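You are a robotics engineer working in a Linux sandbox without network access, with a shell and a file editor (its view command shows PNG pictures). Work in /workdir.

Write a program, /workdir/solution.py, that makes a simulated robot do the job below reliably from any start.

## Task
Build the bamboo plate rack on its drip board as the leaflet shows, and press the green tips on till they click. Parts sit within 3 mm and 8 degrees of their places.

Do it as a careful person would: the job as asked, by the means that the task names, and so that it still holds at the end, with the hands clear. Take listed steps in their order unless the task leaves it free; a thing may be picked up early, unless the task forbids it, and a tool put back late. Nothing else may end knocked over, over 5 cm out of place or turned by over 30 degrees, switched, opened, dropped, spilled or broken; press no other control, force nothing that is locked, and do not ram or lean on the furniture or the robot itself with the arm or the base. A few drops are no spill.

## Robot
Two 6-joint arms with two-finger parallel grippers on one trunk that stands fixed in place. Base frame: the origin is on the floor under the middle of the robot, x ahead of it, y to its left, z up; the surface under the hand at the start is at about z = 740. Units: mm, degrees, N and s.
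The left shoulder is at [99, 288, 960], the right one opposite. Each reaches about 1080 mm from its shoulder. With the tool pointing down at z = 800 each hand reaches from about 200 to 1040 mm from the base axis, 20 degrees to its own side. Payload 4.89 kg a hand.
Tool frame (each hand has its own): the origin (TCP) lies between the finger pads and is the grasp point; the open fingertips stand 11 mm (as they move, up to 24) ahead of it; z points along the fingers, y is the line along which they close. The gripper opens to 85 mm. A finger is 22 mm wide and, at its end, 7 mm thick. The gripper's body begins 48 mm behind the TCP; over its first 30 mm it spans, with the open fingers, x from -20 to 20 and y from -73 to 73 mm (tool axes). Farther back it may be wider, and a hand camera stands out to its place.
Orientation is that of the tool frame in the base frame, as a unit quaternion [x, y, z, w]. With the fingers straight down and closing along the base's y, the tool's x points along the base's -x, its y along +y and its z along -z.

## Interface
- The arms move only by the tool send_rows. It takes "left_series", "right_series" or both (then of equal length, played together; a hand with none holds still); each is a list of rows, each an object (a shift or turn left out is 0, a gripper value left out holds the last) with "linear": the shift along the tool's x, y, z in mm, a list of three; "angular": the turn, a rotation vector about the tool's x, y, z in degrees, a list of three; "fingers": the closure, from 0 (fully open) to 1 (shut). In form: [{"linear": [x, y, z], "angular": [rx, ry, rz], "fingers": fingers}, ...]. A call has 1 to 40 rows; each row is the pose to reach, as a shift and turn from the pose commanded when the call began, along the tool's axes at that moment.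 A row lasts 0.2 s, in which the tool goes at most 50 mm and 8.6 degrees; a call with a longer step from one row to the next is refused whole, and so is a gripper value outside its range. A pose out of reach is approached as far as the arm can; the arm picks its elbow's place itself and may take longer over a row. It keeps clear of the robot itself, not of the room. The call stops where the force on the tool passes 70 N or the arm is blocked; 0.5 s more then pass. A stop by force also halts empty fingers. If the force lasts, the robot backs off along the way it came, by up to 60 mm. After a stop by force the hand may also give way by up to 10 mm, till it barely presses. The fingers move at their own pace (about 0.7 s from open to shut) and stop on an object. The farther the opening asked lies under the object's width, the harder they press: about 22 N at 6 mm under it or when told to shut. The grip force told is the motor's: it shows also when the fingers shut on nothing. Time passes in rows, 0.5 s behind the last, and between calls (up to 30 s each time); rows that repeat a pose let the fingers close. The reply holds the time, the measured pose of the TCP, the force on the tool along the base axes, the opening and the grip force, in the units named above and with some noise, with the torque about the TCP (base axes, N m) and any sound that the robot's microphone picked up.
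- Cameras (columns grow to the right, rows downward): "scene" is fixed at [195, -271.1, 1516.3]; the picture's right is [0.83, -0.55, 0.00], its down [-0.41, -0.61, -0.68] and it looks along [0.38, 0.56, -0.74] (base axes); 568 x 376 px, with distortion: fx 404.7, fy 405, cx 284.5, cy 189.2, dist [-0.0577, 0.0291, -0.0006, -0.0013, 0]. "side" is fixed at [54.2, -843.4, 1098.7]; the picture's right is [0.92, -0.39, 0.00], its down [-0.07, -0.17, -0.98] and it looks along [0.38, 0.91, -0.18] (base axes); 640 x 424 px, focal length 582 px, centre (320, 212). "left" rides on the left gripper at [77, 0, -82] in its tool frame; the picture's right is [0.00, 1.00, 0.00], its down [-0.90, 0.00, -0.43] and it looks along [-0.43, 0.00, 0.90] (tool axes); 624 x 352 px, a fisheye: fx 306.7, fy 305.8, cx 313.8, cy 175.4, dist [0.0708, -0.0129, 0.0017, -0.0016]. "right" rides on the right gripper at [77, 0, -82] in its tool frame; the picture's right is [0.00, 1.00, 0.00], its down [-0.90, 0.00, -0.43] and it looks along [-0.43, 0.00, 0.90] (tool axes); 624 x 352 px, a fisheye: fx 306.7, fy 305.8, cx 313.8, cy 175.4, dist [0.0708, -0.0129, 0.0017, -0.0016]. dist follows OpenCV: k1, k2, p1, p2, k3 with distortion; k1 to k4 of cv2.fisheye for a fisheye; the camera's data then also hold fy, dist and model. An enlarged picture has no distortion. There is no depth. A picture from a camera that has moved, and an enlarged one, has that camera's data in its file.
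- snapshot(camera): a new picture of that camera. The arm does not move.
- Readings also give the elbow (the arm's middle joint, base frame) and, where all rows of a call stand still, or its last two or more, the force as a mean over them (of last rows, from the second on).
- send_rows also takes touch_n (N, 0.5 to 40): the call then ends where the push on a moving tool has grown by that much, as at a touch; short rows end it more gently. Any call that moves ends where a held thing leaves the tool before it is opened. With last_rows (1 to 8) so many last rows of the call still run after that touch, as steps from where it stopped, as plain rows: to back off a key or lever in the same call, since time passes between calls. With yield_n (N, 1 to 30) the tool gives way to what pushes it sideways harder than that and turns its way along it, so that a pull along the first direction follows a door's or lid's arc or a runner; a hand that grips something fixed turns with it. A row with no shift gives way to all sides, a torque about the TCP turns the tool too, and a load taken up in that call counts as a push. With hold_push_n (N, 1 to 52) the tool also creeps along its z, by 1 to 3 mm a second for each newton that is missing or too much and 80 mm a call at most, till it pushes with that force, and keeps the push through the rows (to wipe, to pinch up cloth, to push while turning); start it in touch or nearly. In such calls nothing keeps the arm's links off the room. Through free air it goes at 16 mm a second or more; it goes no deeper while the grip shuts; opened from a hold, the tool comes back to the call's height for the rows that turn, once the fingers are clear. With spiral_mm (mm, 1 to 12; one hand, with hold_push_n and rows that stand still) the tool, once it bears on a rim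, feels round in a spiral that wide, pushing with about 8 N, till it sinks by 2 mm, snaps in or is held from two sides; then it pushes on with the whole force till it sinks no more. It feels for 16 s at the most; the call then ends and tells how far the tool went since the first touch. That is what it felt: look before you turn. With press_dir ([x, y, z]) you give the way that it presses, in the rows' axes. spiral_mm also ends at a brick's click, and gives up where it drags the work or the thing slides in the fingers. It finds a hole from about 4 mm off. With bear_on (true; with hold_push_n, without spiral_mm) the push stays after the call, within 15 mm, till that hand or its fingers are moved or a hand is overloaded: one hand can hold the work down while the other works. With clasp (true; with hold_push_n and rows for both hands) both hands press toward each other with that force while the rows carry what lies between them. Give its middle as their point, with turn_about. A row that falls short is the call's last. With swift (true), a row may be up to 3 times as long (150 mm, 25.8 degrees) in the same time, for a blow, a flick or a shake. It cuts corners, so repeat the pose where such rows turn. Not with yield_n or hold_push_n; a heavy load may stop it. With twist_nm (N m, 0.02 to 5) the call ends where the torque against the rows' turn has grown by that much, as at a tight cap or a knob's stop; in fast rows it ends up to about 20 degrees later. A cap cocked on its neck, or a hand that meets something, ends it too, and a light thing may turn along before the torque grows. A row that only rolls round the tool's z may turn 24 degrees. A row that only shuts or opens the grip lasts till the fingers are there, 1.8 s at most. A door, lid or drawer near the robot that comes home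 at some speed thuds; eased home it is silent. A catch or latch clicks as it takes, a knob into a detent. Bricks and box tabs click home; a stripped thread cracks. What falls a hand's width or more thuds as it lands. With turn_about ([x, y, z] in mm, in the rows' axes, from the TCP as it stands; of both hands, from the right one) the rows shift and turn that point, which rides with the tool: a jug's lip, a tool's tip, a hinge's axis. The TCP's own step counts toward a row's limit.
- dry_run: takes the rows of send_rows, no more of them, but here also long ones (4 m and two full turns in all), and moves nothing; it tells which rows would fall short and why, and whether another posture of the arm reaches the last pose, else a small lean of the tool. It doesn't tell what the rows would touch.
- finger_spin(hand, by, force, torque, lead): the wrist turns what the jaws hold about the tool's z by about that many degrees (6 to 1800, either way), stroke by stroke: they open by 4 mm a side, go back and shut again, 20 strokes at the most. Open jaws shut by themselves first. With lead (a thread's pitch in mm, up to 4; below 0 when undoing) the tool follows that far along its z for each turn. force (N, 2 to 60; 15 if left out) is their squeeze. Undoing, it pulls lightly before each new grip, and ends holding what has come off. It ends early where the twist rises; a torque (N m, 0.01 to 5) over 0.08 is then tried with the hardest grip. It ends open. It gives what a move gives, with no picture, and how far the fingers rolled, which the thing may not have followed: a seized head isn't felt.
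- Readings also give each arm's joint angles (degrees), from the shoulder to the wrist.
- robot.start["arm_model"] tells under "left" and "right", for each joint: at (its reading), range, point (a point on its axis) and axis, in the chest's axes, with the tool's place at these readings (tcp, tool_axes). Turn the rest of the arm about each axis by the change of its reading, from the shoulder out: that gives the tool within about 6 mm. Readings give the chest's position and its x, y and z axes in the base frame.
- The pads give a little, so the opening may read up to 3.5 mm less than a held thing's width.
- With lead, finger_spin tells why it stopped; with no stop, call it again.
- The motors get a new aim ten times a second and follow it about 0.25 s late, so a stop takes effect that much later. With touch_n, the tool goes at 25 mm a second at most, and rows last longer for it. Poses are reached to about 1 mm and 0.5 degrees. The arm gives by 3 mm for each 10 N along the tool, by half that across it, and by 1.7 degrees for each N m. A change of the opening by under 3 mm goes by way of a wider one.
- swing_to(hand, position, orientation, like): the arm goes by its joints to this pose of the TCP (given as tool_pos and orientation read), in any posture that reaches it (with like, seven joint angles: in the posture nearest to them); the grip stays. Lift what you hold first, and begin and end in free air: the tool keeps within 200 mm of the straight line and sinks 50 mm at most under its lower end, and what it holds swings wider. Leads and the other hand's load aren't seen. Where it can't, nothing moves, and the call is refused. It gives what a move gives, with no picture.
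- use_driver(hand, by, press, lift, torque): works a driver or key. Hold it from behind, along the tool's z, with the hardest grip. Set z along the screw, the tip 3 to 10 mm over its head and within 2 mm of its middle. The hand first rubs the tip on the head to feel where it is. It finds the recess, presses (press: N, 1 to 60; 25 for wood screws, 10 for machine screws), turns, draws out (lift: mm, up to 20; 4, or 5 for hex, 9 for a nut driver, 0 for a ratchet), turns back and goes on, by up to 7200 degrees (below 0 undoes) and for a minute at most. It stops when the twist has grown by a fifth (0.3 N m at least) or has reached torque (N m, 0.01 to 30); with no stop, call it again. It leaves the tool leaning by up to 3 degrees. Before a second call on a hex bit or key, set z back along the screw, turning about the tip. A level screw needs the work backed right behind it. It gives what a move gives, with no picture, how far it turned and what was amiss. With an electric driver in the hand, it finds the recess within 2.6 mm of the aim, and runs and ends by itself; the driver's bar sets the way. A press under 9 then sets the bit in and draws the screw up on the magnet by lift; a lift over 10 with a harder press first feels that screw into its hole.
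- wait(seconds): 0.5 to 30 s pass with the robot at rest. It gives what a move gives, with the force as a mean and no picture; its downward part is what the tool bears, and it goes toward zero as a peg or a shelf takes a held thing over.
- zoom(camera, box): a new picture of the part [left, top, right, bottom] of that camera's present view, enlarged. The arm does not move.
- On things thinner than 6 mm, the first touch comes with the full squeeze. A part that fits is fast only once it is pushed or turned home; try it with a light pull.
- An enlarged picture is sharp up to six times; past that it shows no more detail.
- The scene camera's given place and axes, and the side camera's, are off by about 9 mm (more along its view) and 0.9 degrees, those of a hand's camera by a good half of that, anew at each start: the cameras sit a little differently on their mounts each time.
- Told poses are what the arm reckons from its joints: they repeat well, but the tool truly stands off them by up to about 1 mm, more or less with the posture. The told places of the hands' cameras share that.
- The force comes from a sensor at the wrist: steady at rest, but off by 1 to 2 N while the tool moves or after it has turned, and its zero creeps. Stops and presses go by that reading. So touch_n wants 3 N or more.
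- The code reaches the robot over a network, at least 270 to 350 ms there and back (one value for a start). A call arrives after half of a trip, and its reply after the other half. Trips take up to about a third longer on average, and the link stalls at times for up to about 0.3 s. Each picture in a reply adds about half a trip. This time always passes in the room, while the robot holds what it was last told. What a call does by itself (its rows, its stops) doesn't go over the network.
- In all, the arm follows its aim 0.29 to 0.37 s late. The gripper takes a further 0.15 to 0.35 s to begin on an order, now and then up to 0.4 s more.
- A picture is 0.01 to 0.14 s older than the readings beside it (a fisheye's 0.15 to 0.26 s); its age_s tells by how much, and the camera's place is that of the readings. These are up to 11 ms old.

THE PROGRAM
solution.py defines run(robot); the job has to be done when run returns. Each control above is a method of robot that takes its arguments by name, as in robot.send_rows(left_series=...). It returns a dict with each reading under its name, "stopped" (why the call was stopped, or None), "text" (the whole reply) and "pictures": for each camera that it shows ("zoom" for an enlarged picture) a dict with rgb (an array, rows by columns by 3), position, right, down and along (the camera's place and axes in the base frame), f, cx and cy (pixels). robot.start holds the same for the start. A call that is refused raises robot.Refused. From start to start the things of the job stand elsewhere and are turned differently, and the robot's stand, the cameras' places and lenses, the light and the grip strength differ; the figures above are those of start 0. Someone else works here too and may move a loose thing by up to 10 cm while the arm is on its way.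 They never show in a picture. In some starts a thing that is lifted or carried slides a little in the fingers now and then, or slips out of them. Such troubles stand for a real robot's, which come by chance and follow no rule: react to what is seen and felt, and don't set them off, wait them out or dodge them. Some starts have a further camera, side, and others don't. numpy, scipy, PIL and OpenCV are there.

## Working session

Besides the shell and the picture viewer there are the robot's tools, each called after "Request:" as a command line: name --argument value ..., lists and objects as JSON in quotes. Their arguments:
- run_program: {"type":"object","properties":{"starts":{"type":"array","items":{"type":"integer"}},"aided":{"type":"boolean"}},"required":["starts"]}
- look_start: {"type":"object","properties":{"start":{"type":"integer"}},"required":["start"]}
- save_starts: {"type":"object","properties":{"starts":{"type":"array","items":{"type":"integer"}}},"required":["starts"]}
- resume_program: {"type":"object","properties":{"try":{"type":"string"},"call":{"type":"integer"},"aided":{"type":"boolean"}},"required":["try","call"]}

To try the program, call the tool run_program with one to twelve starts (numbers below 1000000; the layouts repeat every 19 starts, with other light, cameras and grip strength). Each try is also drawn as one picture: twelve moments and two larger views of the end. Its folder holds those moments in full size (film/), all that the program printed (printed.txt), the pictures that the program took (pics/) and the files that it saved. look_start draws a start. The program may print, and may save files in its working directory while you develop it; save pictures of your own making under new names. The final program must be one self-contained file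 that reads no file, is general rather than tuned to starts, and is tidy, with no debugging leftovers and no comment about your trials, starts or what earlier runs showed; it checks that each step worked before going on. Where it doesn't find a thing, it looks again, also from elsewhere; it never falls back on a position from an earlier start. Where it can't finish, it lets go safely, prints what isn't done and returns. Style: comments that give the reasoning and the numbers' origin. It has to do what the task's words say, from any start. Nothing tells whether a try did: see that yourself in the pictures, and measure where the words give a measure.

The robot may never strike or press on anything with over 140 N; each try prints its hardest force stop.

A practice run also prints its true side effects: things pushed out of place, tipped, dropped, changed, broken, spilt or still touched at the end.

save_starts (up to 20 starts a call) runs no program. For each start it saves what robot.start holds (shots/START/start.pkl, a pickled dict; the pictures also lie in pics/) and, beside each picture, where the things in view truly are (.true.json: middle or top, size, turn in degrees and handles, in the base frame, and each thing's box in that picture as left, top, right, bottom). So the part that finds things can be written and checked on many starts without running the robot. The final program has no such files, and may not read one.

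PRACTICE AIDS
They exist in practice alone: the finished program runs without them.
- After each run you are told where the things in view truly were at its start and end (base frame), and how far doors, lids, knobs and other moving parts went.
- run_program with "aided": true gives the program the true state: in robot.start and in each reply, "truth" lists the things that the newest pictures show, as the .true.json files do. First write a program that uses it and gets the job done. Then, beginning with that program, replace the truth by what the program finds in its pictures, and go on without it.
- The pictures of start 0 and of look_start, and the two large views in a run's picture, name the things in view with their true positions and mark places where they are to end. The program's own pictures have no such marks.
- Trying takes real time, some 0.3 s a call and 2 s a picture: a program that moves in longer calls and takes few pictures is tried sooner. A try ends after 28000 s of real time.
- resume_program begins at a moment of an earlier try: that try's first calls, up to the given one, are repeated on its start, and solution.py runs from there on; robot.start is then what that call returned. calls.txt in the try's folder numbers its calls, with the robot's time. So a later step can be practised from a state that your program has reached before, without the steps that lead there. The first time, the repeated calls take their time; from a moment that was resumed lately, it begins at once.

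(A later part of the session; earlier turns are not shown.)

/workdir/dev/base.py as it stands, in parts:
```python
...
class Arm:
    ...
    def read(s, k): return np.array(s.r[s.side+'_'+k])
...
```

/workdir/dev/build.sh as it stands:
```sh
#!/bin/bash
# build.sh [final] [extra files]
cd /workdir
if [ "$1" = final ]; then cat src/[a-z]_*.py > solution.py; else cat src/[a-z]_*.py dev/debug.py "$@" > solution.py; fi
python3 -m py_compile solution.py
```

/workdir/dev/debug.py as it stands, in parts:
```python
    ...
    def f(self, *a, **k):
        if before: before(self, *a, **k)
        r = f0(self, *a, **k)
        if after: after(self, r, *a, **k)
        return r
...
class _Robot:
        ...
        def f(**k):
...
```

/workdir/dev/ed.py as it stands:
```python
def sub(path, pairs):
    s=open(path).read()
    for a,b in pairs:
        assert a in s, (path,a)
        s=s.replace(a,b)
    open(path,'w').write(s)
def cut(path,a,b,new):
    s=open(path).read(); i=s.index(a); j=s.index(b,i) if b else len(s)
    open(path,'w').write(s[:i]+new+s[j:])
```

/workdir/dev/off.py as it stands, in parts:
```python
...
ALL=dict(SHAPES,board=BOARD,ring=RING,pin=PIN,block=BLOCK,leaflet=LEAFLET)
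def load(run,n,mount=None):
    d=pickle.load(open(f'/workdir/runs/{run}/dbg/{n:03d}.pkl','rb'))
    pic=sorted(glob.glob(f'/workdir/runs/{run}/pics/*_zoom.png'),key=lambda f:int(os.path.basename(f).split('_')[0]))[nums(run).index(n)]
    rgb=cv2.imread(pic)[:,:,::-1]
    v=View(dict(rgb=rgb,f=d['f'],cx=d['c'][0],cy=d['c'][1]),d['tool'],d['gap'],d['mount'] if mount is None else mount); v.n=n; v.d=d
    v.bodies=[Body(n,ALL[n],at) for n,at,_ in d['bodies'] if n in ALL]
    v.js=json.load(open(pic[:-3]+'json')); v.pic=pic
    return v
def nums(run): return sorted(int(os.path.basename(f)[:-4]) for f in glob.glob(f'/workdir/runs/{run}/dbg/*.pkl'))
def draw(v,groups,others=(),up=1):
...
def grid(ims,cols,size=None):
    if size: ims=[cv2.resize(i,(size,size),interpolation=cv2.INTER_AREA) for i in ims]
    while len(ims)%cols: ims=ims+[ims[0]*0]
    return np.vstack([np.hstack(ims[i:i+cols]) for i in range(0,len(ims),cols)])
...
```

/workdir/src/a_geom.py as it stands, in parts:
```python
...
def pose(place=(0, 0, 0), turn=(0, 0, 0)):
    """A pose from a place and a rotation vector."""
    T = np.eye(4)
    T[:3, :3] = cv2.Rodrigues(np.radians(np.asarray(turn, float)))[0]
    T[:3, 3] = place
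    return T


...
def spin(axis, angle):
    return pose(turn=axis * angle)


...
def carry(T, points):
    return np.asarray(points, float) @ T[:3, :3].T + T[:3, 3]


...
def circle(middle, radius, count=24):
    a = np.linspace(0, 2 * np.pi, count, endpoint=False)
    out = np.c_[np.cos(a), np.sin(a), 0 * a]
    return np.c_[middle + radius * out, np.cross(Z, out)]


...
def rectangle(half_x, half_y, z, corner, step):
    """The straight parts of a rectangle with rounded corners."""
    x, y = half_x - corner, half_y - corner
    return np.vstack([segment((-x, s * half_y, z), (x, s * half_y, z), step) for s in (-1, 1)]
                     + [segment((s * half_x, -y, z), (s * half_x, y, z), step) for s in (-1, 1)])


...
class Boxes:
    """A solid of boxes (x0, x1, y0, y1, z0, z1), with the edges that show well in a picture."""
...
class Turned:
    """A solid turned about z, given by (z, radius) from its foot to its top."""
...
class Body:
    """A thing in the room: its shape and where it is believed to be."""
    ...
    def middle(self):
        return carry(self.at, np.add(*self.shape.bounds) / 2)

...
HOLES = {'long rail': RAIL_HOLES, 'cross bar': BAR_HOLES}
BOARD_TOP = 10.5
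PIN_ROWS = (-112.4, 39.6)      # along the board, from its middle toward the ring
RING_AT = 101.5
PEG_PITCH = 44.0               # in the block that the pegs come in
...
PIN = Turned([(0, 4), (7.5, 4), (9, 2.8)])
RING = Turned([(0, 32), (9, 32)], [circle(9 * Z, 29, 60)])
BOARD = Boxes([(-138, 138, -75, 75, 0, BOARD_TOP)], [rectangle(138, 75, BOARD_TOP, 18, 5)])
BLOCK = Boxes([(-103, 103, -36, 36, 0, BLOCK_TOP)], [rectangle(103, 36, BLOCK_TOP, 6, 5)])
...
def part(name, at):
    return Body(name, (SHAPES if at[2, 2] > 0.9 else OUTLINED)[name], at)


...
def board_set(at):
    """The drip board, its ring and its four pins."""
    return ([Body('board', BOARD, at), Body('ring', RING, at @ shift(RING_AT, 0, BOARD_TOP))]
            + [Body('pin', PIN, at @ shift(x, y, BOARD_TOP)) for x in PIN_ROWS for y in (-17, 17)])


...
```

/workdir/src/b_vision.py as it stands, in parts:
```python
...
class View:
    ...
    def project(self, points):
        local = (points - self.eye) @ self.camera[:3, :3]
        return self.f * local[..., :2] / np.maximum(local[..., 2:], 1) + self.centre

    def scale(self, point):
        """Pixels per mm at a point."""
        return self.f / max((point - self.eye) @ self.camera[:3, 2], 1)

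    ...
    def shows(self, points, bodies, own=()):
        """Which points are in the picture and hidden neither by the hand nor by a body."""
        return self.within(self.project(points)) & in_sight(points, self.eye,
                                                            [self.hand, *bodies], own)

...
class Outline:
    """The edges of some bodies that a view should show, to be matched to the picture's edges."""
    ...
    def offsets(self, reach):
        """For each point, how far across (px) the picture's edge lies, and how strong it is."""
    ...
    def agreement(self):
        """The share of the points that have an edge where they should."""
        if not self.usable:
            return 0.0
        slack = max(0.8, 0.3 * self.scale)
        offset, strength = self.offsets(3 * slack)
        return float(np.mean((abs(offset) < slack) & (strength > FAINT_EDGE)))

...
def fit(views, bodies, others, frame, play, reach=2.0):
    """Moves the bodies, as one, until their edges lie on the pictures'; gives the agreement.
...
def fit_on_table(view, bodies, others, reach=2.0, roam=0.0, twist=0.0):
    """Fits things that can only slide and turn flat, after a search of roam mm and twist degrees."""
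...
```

```bash
cd /workdir && grep -v "^  . c[0-9]" runs/014_start120/log.txt | cut -c1-190 | sed -n 8,80p
```

```text
  . fit v28 board(714.0,263.7,740.3|91.1 t0.0) x1 agree 0.50 moved [-0.74  0.7   0.  ] [0.   0.   1.13]
  . fit v31 block(718.9,40.1,740.3|166.8 t0.0) x11 agree 0.51 moved [-0.08 -0.26  0.  ] [0.   0.   0.41]
  . fit v31 block(718.9,40.1,740.3|-13.2 t0.0) x11 agree 0.76 moved [-0.08 -0.24  0.  ] [0.   0.   0.38]
  . survey [] ['long rail(559.3,305.8,740.3|89.5 t0.0)', 'long rail(477.1,371.8,740.3|100.9 t0.0)', 'cross bar(707.9,436.4,740.3|-173.0 t0.0)', 'tip(833.6,277.4,740.3|0.0 t0.0)', 'spoon pot(
== cross bar call 49 t=97.0
  . plan cross bar(707.9,436.4,740.3|-173.0 t0.0) w18 cost 9 yaw 7 lean [  2. -20.] at [ 6.8  0.  28.7] to seat
  . fit v52 cross bar(707.4,436.7,740.3|-173.0 t0.0) x1 agree 0.97 moved [0.18 0.3  0.  ] [0.   0.   0.58]
  . fit v59 cross bar(712.7,340.8,779.1|-179.1 t0.0) x1 agree 0.97 moved [ 0.03 -0.18  0.25] [ 0.07 -0.13  0.18]
  . in hand moved [ 0.03 -0.18  0.25] [ 0.07 -0.13  0.18] foot [-0.01 -0.19  0.26]
  . fit v59 board(713.0,263.4,740.3|-88.9 t0.0) x6 agree 0.74 moved [-0.32 -0.27  0.  ] [0.   0.   0.01]
  . home [704.26 375.81 780.05] yaw 1.33 seat cross bar(710.8,375.8,750.8|1.1 t0.0)
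  . short 0.5
  . fit v66 board(713.9,263.7,740.3|-88.7 t0.0) x7 agree 0.89 moved [-0.1   0.29  0.  ] [0.   0.   0.14]
  . fit v66 cross bar(711.3,376.0,750.8|1.3 t0.0) x1 agree 1.00 moved [-0.01 -0.1   0.  ] [ 0.  0. -0.]
== cross bar call 66 t=127.4
  . plan cross bar(915.7,498.6,740.3|143.1 t0.0) w65.4 cost 19 yaw -127 lean [ 24. -18.] at [-0.   1.8 32. ] to seat
  . fit v69 cross bar(915.2,498.9,740.3|143.1 t0.0) x1 agree 1.00 moved [ 0.16 -0.33  0.  ] [ 0.    0.   -0.06]
  . fit v76 cross bar(714.7,198.5,780.5|-178.7 t0.2) x1 agree 1.00 moved [ 0.46 -0.15 -0.31] [-0.04 -0.09  0.06]
  . in hand moved [ 0.46 -0.15 -0.31] [-0.04 -0.09  0.06] foot [ 0.43 -0.15 -0.33]
  . fit v76 board(714.3,264.5,740.3|-88.9 t0.0) x7 agree 0.45 moved [0.32 0.19 0.  ] [ 0.    0.   -0.18]
  . fit v79 board(713.7,263.6,740.3|-88.8 t0.0) x7 agree 0.84 moved [-0.12 -0.11  0.  ] [ 0.   0.  -0.1]
Trying again: the place of the cross bar was not where it had been
  . fit v84 cross bar(715.6,197.6,779.6|-178.9 t0.4) x1 agree 1.00 moved [ 0.03 -0.01 -0.  ] [-0.01 -0.07  0.01]
  . in hand moved [ 0.03 -0.01 -0.  ] [-0.01 -0.07  0.01] foot [ 0.01 -0.01 -0.02]
  . fit v84 board(713.2,263.8,740.3|-88.7 t0.0) x7 agree 0.50 moved [-0.4  -0.47  0.  ] [0.   0.   0.12]
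  . home [714.36 221.46 781.77] yaw -88.62 seat cross bar(714.1,224.2,750.8|1.3 t0.0)
  . short 0.9
  . fit v92 board(713.4,263.6,740.3|-88.6 t0.0) x8 agree 0.57 moved [ 0.2  -0.21  0.  ] [0.   0.   0.08]
  . fit v92 cross bar(714.4,224.0,750.8|1.5 t0.0) x1 agree 1.00 moved [0.07 0.   0.  ] [0.   0.   0.08]
== long rail call 92 t=182.6
  . plan long rail(559.3,305.8,740.3|89.5 t0.0) w18 cost 0 yaw -91 lean [ 0. -0.] at [ 0.   0.  26.4] to seat
  . fit v95 long rail(559.1,306.1,740.3|89.5 t0.0) x1 agree 1.00 moved [-0.13 -0.33  0.  ] [0.   0.   0.02]
  . fit v102 long rail(789.9,271.3,790.7|90.9 t0.2) x1 agree 0.98 moved [-0.05 -0.09  0.29] [-0.01 -0.01  0.24]
  . in hand moved [-0.05 -0.09  0.29] [-0.01 -0.01  0.24] foot [-0.06 -0.09  0.29]
  . fit v102 board(713.2,263.8,740.3|-88.8 t0.0) x8 agree 0.80 moved [-0.13  0.11  0.  ] [ 0.    0.   -0.15]
  . fit v102 cross bar(710.8,376.1,750.8|1.3 t0.0) x1 agree 1.00 moved [0.03 0.09 0.  ] [0.   0.   0.04]
  . fit v102 cross bar(713.8,223.9,750.8|1.3 t0.0) x1 agree 1.00 moved [-0.32 -0.25  0.  ] [0.   0.   0.02]
  . home [754.34 301.03 776.79] yaw -88.63 seat long rail(754.2,301.0,750.8|-88.9 t0.0)
  . short 0.3
  . fit v113 board(713.4,264.1,740.3|-88.9 t0.0) x9 agree 0.83 moved [0.37 0.19 0.  ] [ 0.    0.   -0.14]
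  . fit v113 long rail(754.6,301.1,750.8|-89.1 t0.0) x1 agree 1.00 moved [0.03 0.02 0.  ] [ 0.    0.   -0.07]
== long rail call 113 t=225.6
  . plan long rail(477.1,371.8,740.3|100.9 t0.0) w18 cost 0 yaw -79 lean [ 0. -0.] at [ 0.   0.  26.4] to seat
  . fit v116 long rail(476.8,372.0,740.3|100.9 t0.0) x1 agree 1.00 moved [0.34 0.28 0.  ] [0.   0.   0.04]
  . fit v123 long rail(635.5,267.8,789.8|91.2 t0.4) x1 agree 0.96 moved [-0.36 -0.17  0.28] [-0.02 -0.32  0.16]
  . in hand moved [-0.36 -0.17  0.28] [-0.02 -0.32  0.16] foot [-0.43 -0.16  0.29]
  . fit v123 board(713.8,263.7,740.3|-88.8 t0.0) x9 agree 0.92 moved [ 0.31 -0.43  0.  ] [0.   0.   0.05]
  . fit v123 cross bar(711.5,376.1,750.8|1.3 t0.0) x1 agree 1.00 moved [-0.07  0.08  0.  ] [0.   0.   0.07]
  . fit v123 cross bar(714.3,223.5,750.8|1.3 t0.0) x1 agree 0.96 moved [-0.06 -0.35  0.  ] [0. 0. 0.]
  . home [671.06 298.53 776.48] yaw -88.79 seat long rail(670.9,298.9,750.8|-88.9 t0.0)
  . short 0.3
  . fit v137 board(714.1,263.7,740.3|-88.9 t0.0) x10 agree 0.76 moved [0.37 0.07 0.  ] [ 0.    0.   -0.04]
  . fit v137 long rail(671.4,298.9,750.8|-88.9 t0.0) x1 agree 1.00 moved [0.05 0.14 0.  ] [0.   0.   0.04]
Stopped: dev stop
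Not set in: 6 x short peg, 4 x tall peg, 4 x tip, 1 x spoon pot
```

```bash
cd /workdir && python3 - <<'EOF'
import sys; sys.path.insert(0,'dev')
from ed import *
sub('src/a_geom.py',[("[rectangle(138, 75, BOARD_TOP, 18, 5)])","[rectangle(137.7, 74.75, 9.9, 18, 5)])")])
EOF
grep -B2 "Trying again: the place" runs/014_start126/log.txt | cut -c1-150
cat > dev/t7.py <<'EOF'
exec(open('dev/off.py').read())
ims=[]
for run,n in [('014_start9',25),('014_start115',28)]:
    v=load(run,n)
    b=Body('board',BOARD,pose((711.6,246.5,739.4),87.3*Z) if n==25 else pose((742.7,240,739.9),92.6*Z))
    print(fit_on_table(v,[b],[],reach=8))
for run,n in [('014_start120',76),('014_start120',92)]:
    v=load(run,n)
    firm=[b for b,(nm,_,r) in zip(v.bodies,[x for x in v.d['bodies'] if x[0] in ALL]) if r]
    oth=[b for b in v.bodies if b not in firm]
    if v.d['held']: oth.append(part(v.d['held'],v.tool@v.d['in_hand']))
    print(fit([v],firm,oth,pose((714,224,750)),(1,1,0,0,0,.2),1.2))
    ims.append(draw(v,[firm],oth))
cv2.imwrite('/tmp/a.png',grid(ims,2))
EOF
python3 dev/t7.py
```

```text
  . fit v80 board(659.5,365.2,739.4|87.2 t0.0) x7 agree 0.44 moved [-0.36  0.11  0.  ] [0. 0. 0.]
  . fit v83 board(660.1,365.0,739.4|87.5 t0.0) x7 agree 0.68 moved [-0.11 -0.04  0.  ] [ 0.    0.   -0.21]
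Trying again: the place of the cross bar was not where it had been
--
  . fit v88 board(659.7,365.1,739.4|87.5 t0.0) x7 agree 0.45 moved [-0.47  0.09  0.  ] [ 0.    0.   -0.02]
  . fit v91 board(660.4,365.0,739.4|87.5 t0.0) x7 agree 0.72 moved [ 0.21 -0.02  0.  ] [ 0.  0. -0.]
Trying again: the place of the cross bar was not where it had been
1.0
1.0
0.6666666666666666
0.6259842519685039
```

View /tmp/a.png

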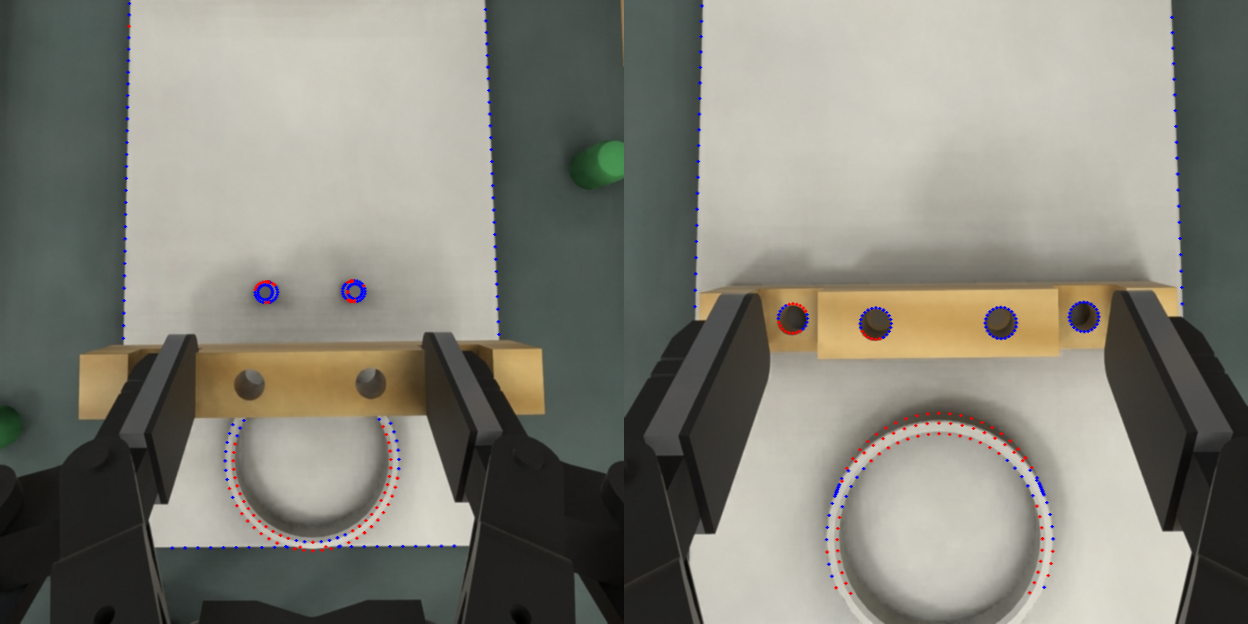

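```bash
cd /workdir && cat > dev/t6.py <<'EOF'
exec(open('dev/off.py').read())
# ring and pins relative to the board; per-view offsets from the board edges
for run in ['014_start114','014_start118','014_start120','014_start126']:
    vs=[load(run,n) for n in nums(run)]
    vs=[v for v in vs if any(b.name=='board' for b in v.bodies)]
    data=[]
    b0=[b for b in vs[0].bodies if b.name=='board'][0].at
    def shapes(p):
        return [Boxes([(-138,138,-75,75,0,9.8)],[rectangle(137.7,74.75,9.9,18,5)]),
                Boxes([(0,1,0,1,0,1)],[circle(np.array([p[0],0,p[1]]),p[2],60)]),Boxes([(0,1,0,1,0,1)],[circle(np.array([p[0],0,p[1]]),p[3],60)])]
    p0=np.array([101.8,19.8,29.3,31.8])
    for it in range(2):
      data=[]
      for v in vs:
        oth=[b for b in v.bodies if b.name not in('board','ring')]
        if v.d['held']: oth.append(part(v.d['held'],v.tool@v.d['in_hand']))
        items=[]
        for j,sh in enumerate(shapes(p0)):
            o=Outline(v,[Body('x',sh,b0)],oth)
            if not o.usable: continue
            off,st=o.offsets(max(2,1.3*o.scale)); k=st>5
            idx=norm(carry(b0,sh.lines[:,:3])[None]-o.points[k][:,None],axis=-1).argmin(1)
            items.append((j,idx,o.pixels[k]+off[k,None]*o.across[k],o.across[k]))
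        if len(items)==3: data.append((v,items))
      def res(p):
        r=[p[7:]*3]; S=shapes(p)
        for (v,items),d in zip(data,p[7:].reshape(-1,3)):
            for j,idx,px,ac in items:
                r.append(((v.project(carry(b0@pose((p[4],p[5],0),p[6]*Z),S[j].lines[idx,:3])+d)-px)*ac).sum(1)/v.scale(b0[:3,3]))
        return np.concatenate(r)
      s=least_squares(res,np.r_[p0,np.zeros(3+3*len(data))],loss='cauchy',f_scale=.3)
      p0=s.x[:4]; b0=b0@pose((*s.x[4:6],0),s.x[6]*Z)
    print(run,len(data),s.x[:7],np.median(abs(s.fun)))
EOF
python3 dev/t6.py
```

```text
014_start114 5 [101.02  18.91  28.56  31.82   0.02   0.1    0.  ] 0.08615234877406099
014_start118 11 [100.94  18.94  28.54  31.84  -0.02   0.     0.  ] 0.0808367099206023
014_start120 11 [100.97  19.19  28.57  31.87  -0.01  -0.01  -0.  ] 0.101479608839667
014_start126 18 [100.87  19.04  28.55  31.85  -0.05  -0.     0.  ] 0.08823892785759876
```

```bash
cd /workdir && python3 - <<'EOF'
import sys; sys.path.insert(0,'dev')
from ed import *
sub('src/a_geom.py',[("RING_AT = 101.5","RING_AT = 101.0"),("RING = Turned([(0, 32), (9, 32)], [circle(9 * Z, 29, 60)])","RING = Turned([(0, 31.9), (8.6, 31.9)], [circle(8.6 * Z, 28.6, 60)])")])
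EOF
cat > dev/t7.py <<'EOF'
exec(open('dev/off.py').read())
for run in ['014_start114','014_start118','014_start120','014_start126']:
  for n in nums(run):
    v=load(run,n)
    B=[b for b in v.bodies if b.name=='board']
    if not B: continue
    S=board_set(B[0].at)
    oth=[b for b in v.bodies if b.name not in('board','ring','pin')]
    if v.d['held']: oth.append(part(v.d['held'],v.tool@v.d['in_hand']))
    o=Outline(v,S[:2],oth)
    if len(o.points)<100: continue
    m=fit([v],S[:2],oth,S[0].at,(2,2,0,0,0,.5),1.5)
    out=[]
    for p in S[2:]:
        a=p.at.copy(); k=fit([v],[p],oth,p.at,(2,2,0,0,0,0),1.2)
        if k>0: out.append('%.2f(%.1f %.1f)'%(k,*(inv(a)@p.at)[:2,3]))
        else: out.append('-')
    for b,x in zip(v.bodies,[x for x in v.d['bodies'] if x[0] in ALL]):
        if x[2] and b.name=='cross bar':
            k=fit([v],[b],[o for o in oth if o is not b],b.at,(2,2,0,0,0,1),1.2)
            if k>.5: out.append('BAR %.2f %.2f'%tuple((inv(S[0].at)@b.at)[:2,3]))
    print(run[-3:],n,'%.2f'%m,*out)
EOF
python3 dev/t7.py
```

```text
114 31 0.89 - - - -
114 34 0.94 0.88(0.2 -0.5) 0.88(0.1 -0.6) 0.78(-0.0 -0.5) 0.87(0.2 -0.6)
114 40 0.87 - - 0.90(0.2 -0.7) 0.90(0.3 -0.9)
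114 70 0.69 - - 0.47(0.0 0.1) 0.50(-0.0 -0.3)
114 79 0.94 - - - - BAR 40.17 0.01
118 31 0.99 - - - -
118 34 0.94 0.83(1.1 -0.4) 0.88(1.0 -0.4) 0.85(1.2 -0.3) 0.88(1.2 -0.2)
118 37 0.76 0.92(1.7 -1.3) 0.88(1.8 -1.2) - -
118 40 0.86 0.78(2.1 -0.4) 0.70(1.6 -0.7) 0.88(1.8 -0.2) 0.88(1.7 -0.3)
118 43 0.81 - - - -
118 49 0.95 0.78(0.8 -0.2) 0.75(0.7 -0.2) 0.82(0.6 -0.2) 0.72(0.5 -0.4)
118 57 1.00 0.83(1.0 -0.8) 0.85(1.0 -0.9) 0.87(1.1 -0.9) 0.88(0.9 -0.9)
118 105 0.95 - - 0.77(0.4 0.6) 0.73(0.4 0.5)
118 113 0.99 - - - - BAR -113.06 -0.49 BAR 39.79 0.24
120 31 0.86 - - - -
120 34 0.93 0.83(-0.1 -0.5) 0.87(-0.1 -0.4) 0.78(0.1 -0.3) 0.90(0.0 -0.4)
120 40 0.87 0.84(-0.1 0.4) 0.70(-0.0 0.4) 0.92(0.3 0.6) 0.95(0.2 0.7)
120 43 0.90 - - - -
120 49 0.94 0.75(0.0 -0.2) 0.68(-0.0 -0.2) 0.90(-0.2 -0.1) 0.77(-0.2 -0.2)
120 76 0.82 - - 0.75(-0.1 -0.4) 0.65(0.0 -0.5)
120 79 0.95 - - 0.88(0.1 -0.2) 0.87(0.2 -0.3) BAR -111.98 -0.32
120 84 0.83 - - 0.90(-0.3 -0.3) 0.67(-0.2 -0.3)
120 92 0.94 - - - - BAR 40.02 -0.13
120 113 0.75 - - - - BAR -111.87 -0.19 BAR 40.61 -0.44
120 137 0.72 - - - - BAR -111.79 0.35 BAR 40.83 0.24
126 34 0.94 0.87(-0.1 0.2) 0.83(-0.2 0.2) 0.83(-0.0 0.4) 0.78(0.1 0.4)
126 37 0.85 - 0.56(-0.5 0.5) 0.92(-0.5 1.2) 0.92(-0.6 0.9)
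126 40 0.77 0.92(-0.7 0.4) 0.93(-0.6 0.4) - 0.39(0.6 0.2)
126 49 0.89 0.73(0.4 -0.3) 0.90(0.4 -0.2) 0.73(0.4 -0.3) 0.72(0.4 -0.4)
126 52 0.97 - - 0.58(0.2 0.8) 0.70(0.0 0.7)
126 80 0.82 - - 0.75(0.4 -0.3) 0.60(0.5 -0.2)
126 83 0.99 - - 0.55(-0.0 -0.0) 0.60(0.3 0.1) BAR -112.08 -0.02
126 88 0.76 - - 0.77(1.2 -0.1) 0.30(0.5 1.0)
126 91 1.00 - - 0.62(0.7 -0.1) 0.63(1.1 0.2) BAR -112.30 0.03
126 99 0.95 - - 0.53(0.6 0.3) 0.75(0.7 0.4) BAR -112.41 0.00
126 102 0.99 - - 0.48(-0.1 -0.1) 0.50(-0.1 0.7)
126 105 0.82 - - 0.45(0.1 0.3) 0.47(-0.3 0.3)
126 108 0.78 - - 0.73(0.7 0.0) 0.67(0.6 -0.1)
126 111 0.65 - - 0.80(0.9 0.1) 0.80(0.9 0.0)
126 118 0.74 - - 0.63(0.6 -0.1) 0.61(0.5 -0.1)
126 125 0.71 - - - - BAR 39.70 -0.35
126 146 0.86 - - - - BAR -112.11 0.14 BAR 40.30 -0.38
126 167 0.84 - - - - BAR -112.10 0.03 BAR 40.34 -0.03
```

```bash
cd /workdir && sed -i 's/PIN_ROWS = (-112.4, 39.6)  /PIN_ROWS = (-112.0, 40.0)  /' src/a_geom.py && cat > dev/t7.py <<'EOF'
exec(open('dev/off.py').read())
ims=[]
for run,n in [('014_start118',57),('014_start118',37),('014_start118',105),('014_start126',80),('014_start120',59),('014_start114',70)]:
    v=load(run,n)
    B=[b for b in v.bodies if b.name=='board']
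    S=board_set(B[0].at)
    oth=[b for b in v.bodies if b.name not in('board','ring','pin')]
    if v.d['held']: oth.append(part(v.d['held'],v.tool@v.d['in_hand']))
    m=fit([v],S[:2],oth,S[0].at,(2,2,0,0,0,.5),1.5)
    p=max(S[2:],key=lambda p:v.shows(p.middle[None],oth)[0]*v.scale(p.middle))
    c=v.project(p.middle); h=int(9*v.scale(p.middle)); up=8
    im=draw(v,[[p]],oth,up); raw=draw(v,[],oth,up); x,y=(c*up).astype(int)
    ims+=[cv2.resize(i[y-h*up:y+h*up,x-h*up:x+h*up],(200,200),interpolation=cv2.INTER_AREA) for i in (raw,im)]
cv2.imwrite('/tmp/a.png',grid(ims,6))
EOF
python3 dev/t7.py
```

```text
(no output)
```

View /tmp/a.png

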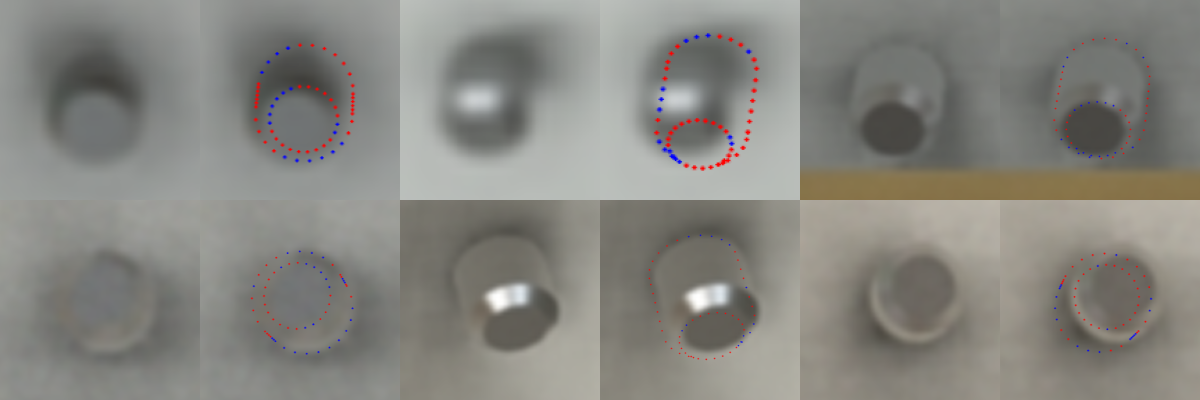

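```bash
cd /workdir && python3 - <<'EOF'
import sys; sys.path.insert(0,'dev')
from ed import *
sub('src/a_geom.py',[("BOARD_TOP = 10.5","BOARD_TOP = 10.8"),("RING = Turned([(0, 31.9), (8.6, 31.9)], [circle(8.6 * Z, 28.6, 60)])","RING = Turned([(0, 31.9), (8.3, 31.9)], [circle(8.3 * Z, 28.6, 60)])")])
EOF
dev/build.sh; nproc
```

```text
2
```

Request:
run_program --starts '[133,134,140,145]' --aided true

```text
start 133: the program ran to its end; ended at 170 s after 83 calls; force stops 0; side effects: none; picture: runs/015_start133/film.png
truly, at the start (base frame, mm): drip board middle [689.0, 334.0, 750.0], turned -105.0 degrees; cross bar middle [644.0, 606.0, 750.0], turned -13.0 degrees; long rail middle [439.0, 288.0, 751.0], turned -170.0 degrees; cross bar middle [544.0, 523.0, 750.0], turned 0.0 degrees; long rail middle [440.0, 99.0, 751.0], turned -145.0 degrees; short peg middle [566.0, 147.0, 790.0], turned -92.0 degrees; short peg middle [564.0, 103.0, 790.0], turned -92.0 degrees; short peg middle [610.0, 146.0, 790.0], turned -92.0 degrees; short peg middle [608.0, 102.0, 790.0], turned -92.0 degrees; short peg middle [654.0, 144.0, 790.0], turned -92.0 degrees; short peg middle [652.0, 100.0, 790.0], turned -92.0 degrees; tall peg middle [698.0, 142.0, 808.0], turned -92.0 degrees; tall peg middle [696.0, 98.0, 808.0], turned -92.0 degrees; tall peg middle [742.0, 141.0, 808.0], turned -92.0 degrees; tall peg middle [740.0, 97.0, 808.0], turned -92.0 degrees; spoon pot middle [431.0, 478.0, 783.0], turned 94.0 degrees
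truly, at the end (base frame, mm): drip board middle [689.0, 334.0, 750.0], turned -105.0 degrees; cross bar middle [644.0, 606.0, 750.0], turned -13.0 degrees; long rail middle [439.0, 288.0, 751.0], turned -170.0 degrees; cross bar middle [544.0, 523.0, 750.0], turned 0.0 degrees; long rail middle [440.0, 99.0, 751.0], turned -145.0 degrees; short peg middle [566.0, 147.0, 790.0], turned -92.0 degrees; short peg middle [564.0, 103.0, 790.0], turned -92.0 degrees; short peg middle [610.0, 146.0, 790.0], turned -92.0 degrees; short peg middle [608.0, 102.0, 790.0], turned -92.0 degrees; short peg middle [654.0, 144.0, 790.0], turned -92.0 degrees; short peg middle [652.0, 100.0, 790.0], turned -92.0 degrees; tall peg middle [698.0, 142.0, 808.0], turned -92.0 degrees; tall peg middle [696.0, 98.0, 808.0], turned -92.0 degrees; tall peg middle [742.0, 141.0, 808.0], turned -92.0 degrees; tall peg middle [740.0, 97.0, 808.0], turned -92.0 degrees; spoon pot middle [431.0, 478.0, 783.0], turned 94.0 degrees
Stopped: the work place was not recognised
 real 159s cpu 18s

start 134: the program ran to its end; ended at 162 s after 83 calls; force stops 0; side effects: none; picture: runs/015_start134/film.png
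truly, at the start (base frame, mm): drip board middle [743.0, 241.0, 750.0], turned -87.0 degrees; cross bar middle [759.0, 463.0, 750.0], turned 105.0 degrees; long rail middle [711.0, -67.0, 751.0], turned 172.0 degrees; cross bar middle [406.0, 407.0, 750.0], turned 171.0 degrees; long rail middle [602.0, 209.0, 751.0], turned -93.0 degrees; short peg middle [587.0, 38.0, 790.0], turned -92.0 degrees; short peg middle [586.0, -6.0, 790.0], turned -92.0 degrees; short peg middle [631.0, 36.0, 790.0], turned -92.0 degrees; short peg middle [630.0, -8.0, 790.0], turned -92.0 degrees; short peg middle [675.0, 35.0, 790.0], turned -92.0 degrees; short peg middle [674.0, -9.0, 790.0], turned -92.0 degrees; tall peg middle [719.0, 33.0, 808.0], turned -92.0 degrees; tall peg middle [718.0, -11.0, 808.0], turned -92.0 degrees; tall peg middle [763.0, 31.0, 808.0], turned -92.0 degrees; tall peg middle [762.0, -12.0, 808.0], turned -92.0 degrees; spoon pot middle [517.0, 341.0, 783.0], turned 177.0 degrees
truly, at the end (base frame, mm): drip board middle [743.0, 241.0, 750.0], turned -87.0 degrees; cross bar middle [759.0, 463.0, 750.0], turned 105.0 degrees; long rail middle [711.0, -67.0, 751.0], turned 172.0 degrees; cross bar middle [406.0, 407.0, 750.0], turned 171.0 degrees; long rail middle [602.0, 209.0, 751.0], turned -93.0 degrees; short peg middle [587.0, 38.0, 790.0], turned -92.0 degrees; short peg middle [586.0, -6.0, 790.0], turned -92.0 degrees; short peg middle [631.0, 36.0, 790.0], turned -92.0 degrees; short peg middle [630.0, -8.0, 790.0], turned -92.0 degrees; short peg middle [675.0, 35.0, 790.0], turned -92.0 degrees; short peg middle [674.0, -9.0, 790.0], turned -92.0 degrees; tall peg middle [719.0, 33.0, 808.0], turned -92.0 degrees; tall peg middle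 [718.0, -11.0, 808.0], turned -92.0 degrees; tall peg middle [763.0, 31.0, 808.0], turned -92.0 degrees; tall peg middle [762.0, -12.0, 808.0], turned -92.0 degrees; spoon pot middle [517.0, 341.0, 783.0], turned 177.0 degrees
Stopped: the work place was not recognised
 real 154s cpu 18s

start 140: the program ran to its end; ended at 165 s after 83 calls; force stops 0; side effects: none; picture: runs/015_start140/film.png
truly, at the start (base frame, mm): drip board middle [747.0, 278.0, 750.0], turned -91.0 degrees; cross bar middle [632.0, 434.0, 750.0], turned -82.0 degrees; long rail middle [447.0, 357.0, 751.0], turned 125.0 degrees; cross bar middle [771.0, 472.0, 750.0], turned -10.0 degrees; long rail middle [515.0, 210.0, 751.0], turned -17.0 degrees; short peg middle [658.0, 79.0, 790.0], turned -85.0 degrees; short peg middle [661.0, 35.0, 790.0], turned -85.0 degrees; short peg middle [702.0, 83.0, 790.0], turned -85.0 degrees; short peg middle [705.0, 39.0, 790.0], turned -85.0 degrees; short peg middle [745.0, 87.0, 790.0], turned -85.0 degrees; short peg middle [749.0, 43.0, 790.0], turned -85.0 degrees; tall peg middle [789.0, 91.0, 808.0], turned -85.0 degrees; tall peg middle [793.0, 47.0, 808.0], turned -85.0 degrees; tall peg middle [833.0, 94.0, 808.0], turned -85.0 degrees; tall peg middle [837.0, 50.0, 808.0], turned -85.0 degrees; spoon pot middle [761.0, 577.0, 783.0], turned 4.0 degrees
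truly, at the end (base frame, mm): drip board middle [747.0, 278.0, 750.0], turned -91.0 degrees; cross bar middle [632.0, 434.0, 750.0], turned -82.0 degrees; long rail middle [447.0, 357.0, 751.0], turned 125.0 degrees; cross bar middle [771.0, 472.0, 750.0], turned -10.0 degrees; long rail middle [515.0, 210.0, 751.0], turned -17.0 degrees; short peg middle [658.0, 79.0, 790.0], turned -85.0 degrees; short peg middle [661.0, 35.0, 790.0], turned -85.0 degrees; short peg middle [702.0, 83.0, 790.0], turned -85.0 degrees; short peg middle [705.0, 39.0, 790.0], turned -85.0 degrees; short peg middle [745.0, 87.0, 790.0], turned -85.0 degrees; short peg middle [749.0, 43.0, 790.0], turned -85.0 degrees; tall peg middle [789.0, 91.0, 808.0], turned -85.0 degrees; tall peg middle [793.0, 47.0, 808.0], turned -85.0 degrees; tall peg middle [833.0, 94.0, 808.0], turned -85.0 degrees; tall peg middle [837.0, 50.0, 808.0], turned -85.0 degrees; spoon pot middle [761.0, 577.0, 783.0], turned 4.0 degrees
Stopped: the work place was not recognised
 real 157s cpu 18s

start 145: the program ran to its end; ended at 162 s after 83 calls; force stops 0; side effects: none; picture: runs/015_start145/film.png
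truly, at the start (base frame, mm): drip board middle [661.0, 366.0, 750.0], turned 88.0 degrees; cross bar middle [792.0, 260.0, 750.0], turned -84.0 degrees; long rail middle [528.0, 385.0, 751.0], turned -103.0 degrees; cross bar middle [643.0, 616.0, 750.0], turned 168.0 degrees; long rail middle [372.0, 468.0, 751.0], turned 100.0 degrees; short peg middle [577.0, 137.0, 790.0], turned -90.0 degrees; short peg middle [577.0, 93.0, 790.0], turned -90.0 degrees; short peg middle [621.0, 137.0, 790.0], turned -90.0 degrees; short peg middle [621.0, 93.0, 790.0], turned -90.0 degrees; short peg middle [665.0, 137.0, 790.0], turned -90.0 degrees; short peg middle [665.0, 93.0, 790.0], turned -90.0 degrees; tall peg middle [709.0, 137.0, 808.0], turned -90.0 degrees; tall peg middle [709.0, 93.0, 808.0], turned -90.0 degrees; tall peg middle [753.0, 137.0, 808.0], turned -90.0 degrees; tall peg middle [753.0, 93.0, 808.0], turned -90.0 degrees; spoon pot middle [468.0, 603.0, 783.0], turned 106.0 degrees
truly, at the end (base frame, mm): drip board middle [661.0, 366.0, 750.0], turned 88.0 degrees; cross bar middle [792.0, 260.0, 750.0], turned -84.0 degrees; long rail middle [528.0, 385.0, 751.0], turned -103.0 degrees; cross bar middle [643.0, 616.0, 750.0], turned 168.0 degrees; long rail middle [372.0, 468.0, 751.0], turned 100.0 degrees; short peg middle [577.0, 137.0, 790.0], turned -90.0 degrees; short peg middle [577.0, 93.0, 790.0], turned -90.0 degrees; short peg middle [621.0, 137.0, 790.0], turned -90.0 degrees; short peg middle [621.0, 93.0, 790.0], turned -90.0 degrees; short peg middle [665.0, 137.0, 790.0], turned -90.0 degrees; short peg middle [665.0, 93.0, 790.0], turned -90.0 degrees; tall peg middle [709.0, 137.0, 808.0], turned -90.0 degrees; tall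 peg middle [709.0, 93.0, 808.0], turned -90.0 degrees; tall peg middle [753.0, 137.0, 808.0], turned -90.0 degrees; tall peg middle [753.0, 93.0, 808.0], turned -90.0 degrees; spoon pot middle [468.0, 603.0, 783.0], turned 106.0 degrees
Stopped: the work place was not recognised
 real 151s cpu 17s
```

```bash
cd /workdir && grep -h "board\|block" runs/015_*/log.txt | cut -c1-120; grep -n "^BOARD\b\|^BOARD =" solution.py src/a_geom.py
```

```text
  . fit v28 board(687.4,334.9,739.8|75.0 t0.0) x1 agree 0.00 moved [0. 0. 0.] [ 0.  0. -0.]
  . fit v55 board(686.7,333.1,739.9|75.0 t0.0) x1 agree 0.00 moved [0. 0. 0.] [ 0.  0. -0.]
  . fit v82 board(687.6,334.0,739.9|75.0 t0.0) x1 agree 0.00 moved [0. 0. 0.] [ 0.  0. -0.]
  . fit v28 board(743.1,240.0,740.0|93.0 t0.0) x1 agree 0.00 moved [0. 0. 0.] [0. 0. 0.]
  . fit v55 board(742.2,239.9,740.2|93.0 t0.0) x1 agree 0.00 moved [0. 0. 0.] [0. 0. 0.]
  . fit v82 board(743.7,238.9,740.1|93.0 t0.0) x1 agree 0.00 moved [-0. -0.  0.] [0. 0. 0.]
  . fit v28 board(747.4,278.3,739.9|90.0 t0.0) x1 agree 0.00 moved [0. 0. 0.] [0. 0. 0.]
  . fit v55 board(747.2,276.1,740.0|90.0 t0.0) x1 agree 0.00 moved [0. 0. 0.] [0. 0. 0.]
  . fit v82 board(748.4,278.3,740.0|90.0 t0.0) x1 agree 0.00 moved [0. 0. 0.] [0. 0. 0.]
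  . fit v28 board(658.6,366.1,739.3|87.0 t0.0) x1 agree 0.00 moved [-0.  0.  0.] [ 0.  0. -0.]
  . fit v55 board(660.4,365.6,739.7|87.0 t0.0) x1 agree 0.00 moved [0. 0. 0.] [ 0.  0. -0.]
  . fit v82 board(659.8,366.3,739.6|87.0 t0.0) x1 agree 0.00 moved [ 0. -0.  0.] [ 0.  0. -0.]
solution.py:225:BOARD = Boxes([(-138, 138, -75, 75, 0, BOARD_TOP)], [rectangle(137.7, 74.75, 9.9, 18, 5)])
src/a_geom.py:225:BOARD = Boxes([(-138, 138, -75, 75, 0, BOARD_TOP)], [rectangle(137.7, 74.75, 9.9, 18, 5)])
```

```bash
cd /workdir && python3 - <<'EOF'
import sys; sys.path.insert(0,'dev')
from ed import *
sub('src/a_geom.py',[("BOARD = Boxes([(-138, 138, -75, 75, 0, BOARD_TOP)], [rectangle(137.7, 74.75, 9.9, 18, 5)])",
"# The board's rim is rounded, so its edge shows 1 mm under its top.\nBOARD = Boxes([(-137.7, 137.7, -74.7, 74.7, 0, 9.9)], [rectangle(137.7, 74.7, 9.9, 18, 5)])")])
EOF
cat > dev/t7.py <<'EOF'
exec(open('dev/off.py').read())
for run,n,p in [('015_start133',28,(687.4,334.9,739.8,75)),('015_start134',28,(743.1,240,740,93)),('015_start140',28,(747.4,278.3,739.9,90)),('015_start145',28,(658.6,366.1,739.3,87))]:
    v=load(run,n)
    b=Body('board',BOARD,pose(p[:3],p[3]*Z))
    print(fit_on_table(v,[b],[],reach=8),[round(Outline(v,board_set(b.at@spin(Z,t))[1:]).agreement(),2) for t in (0,180)])
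EOF
python3 dev/t7.py; dev/build.sh
```

```text
1.0 [0.06, 0.73]
1.0 [0.07, 0.73]
1.0 [0.09, 0.76]
0.9929577464788732 [0.75, 0.09]
```

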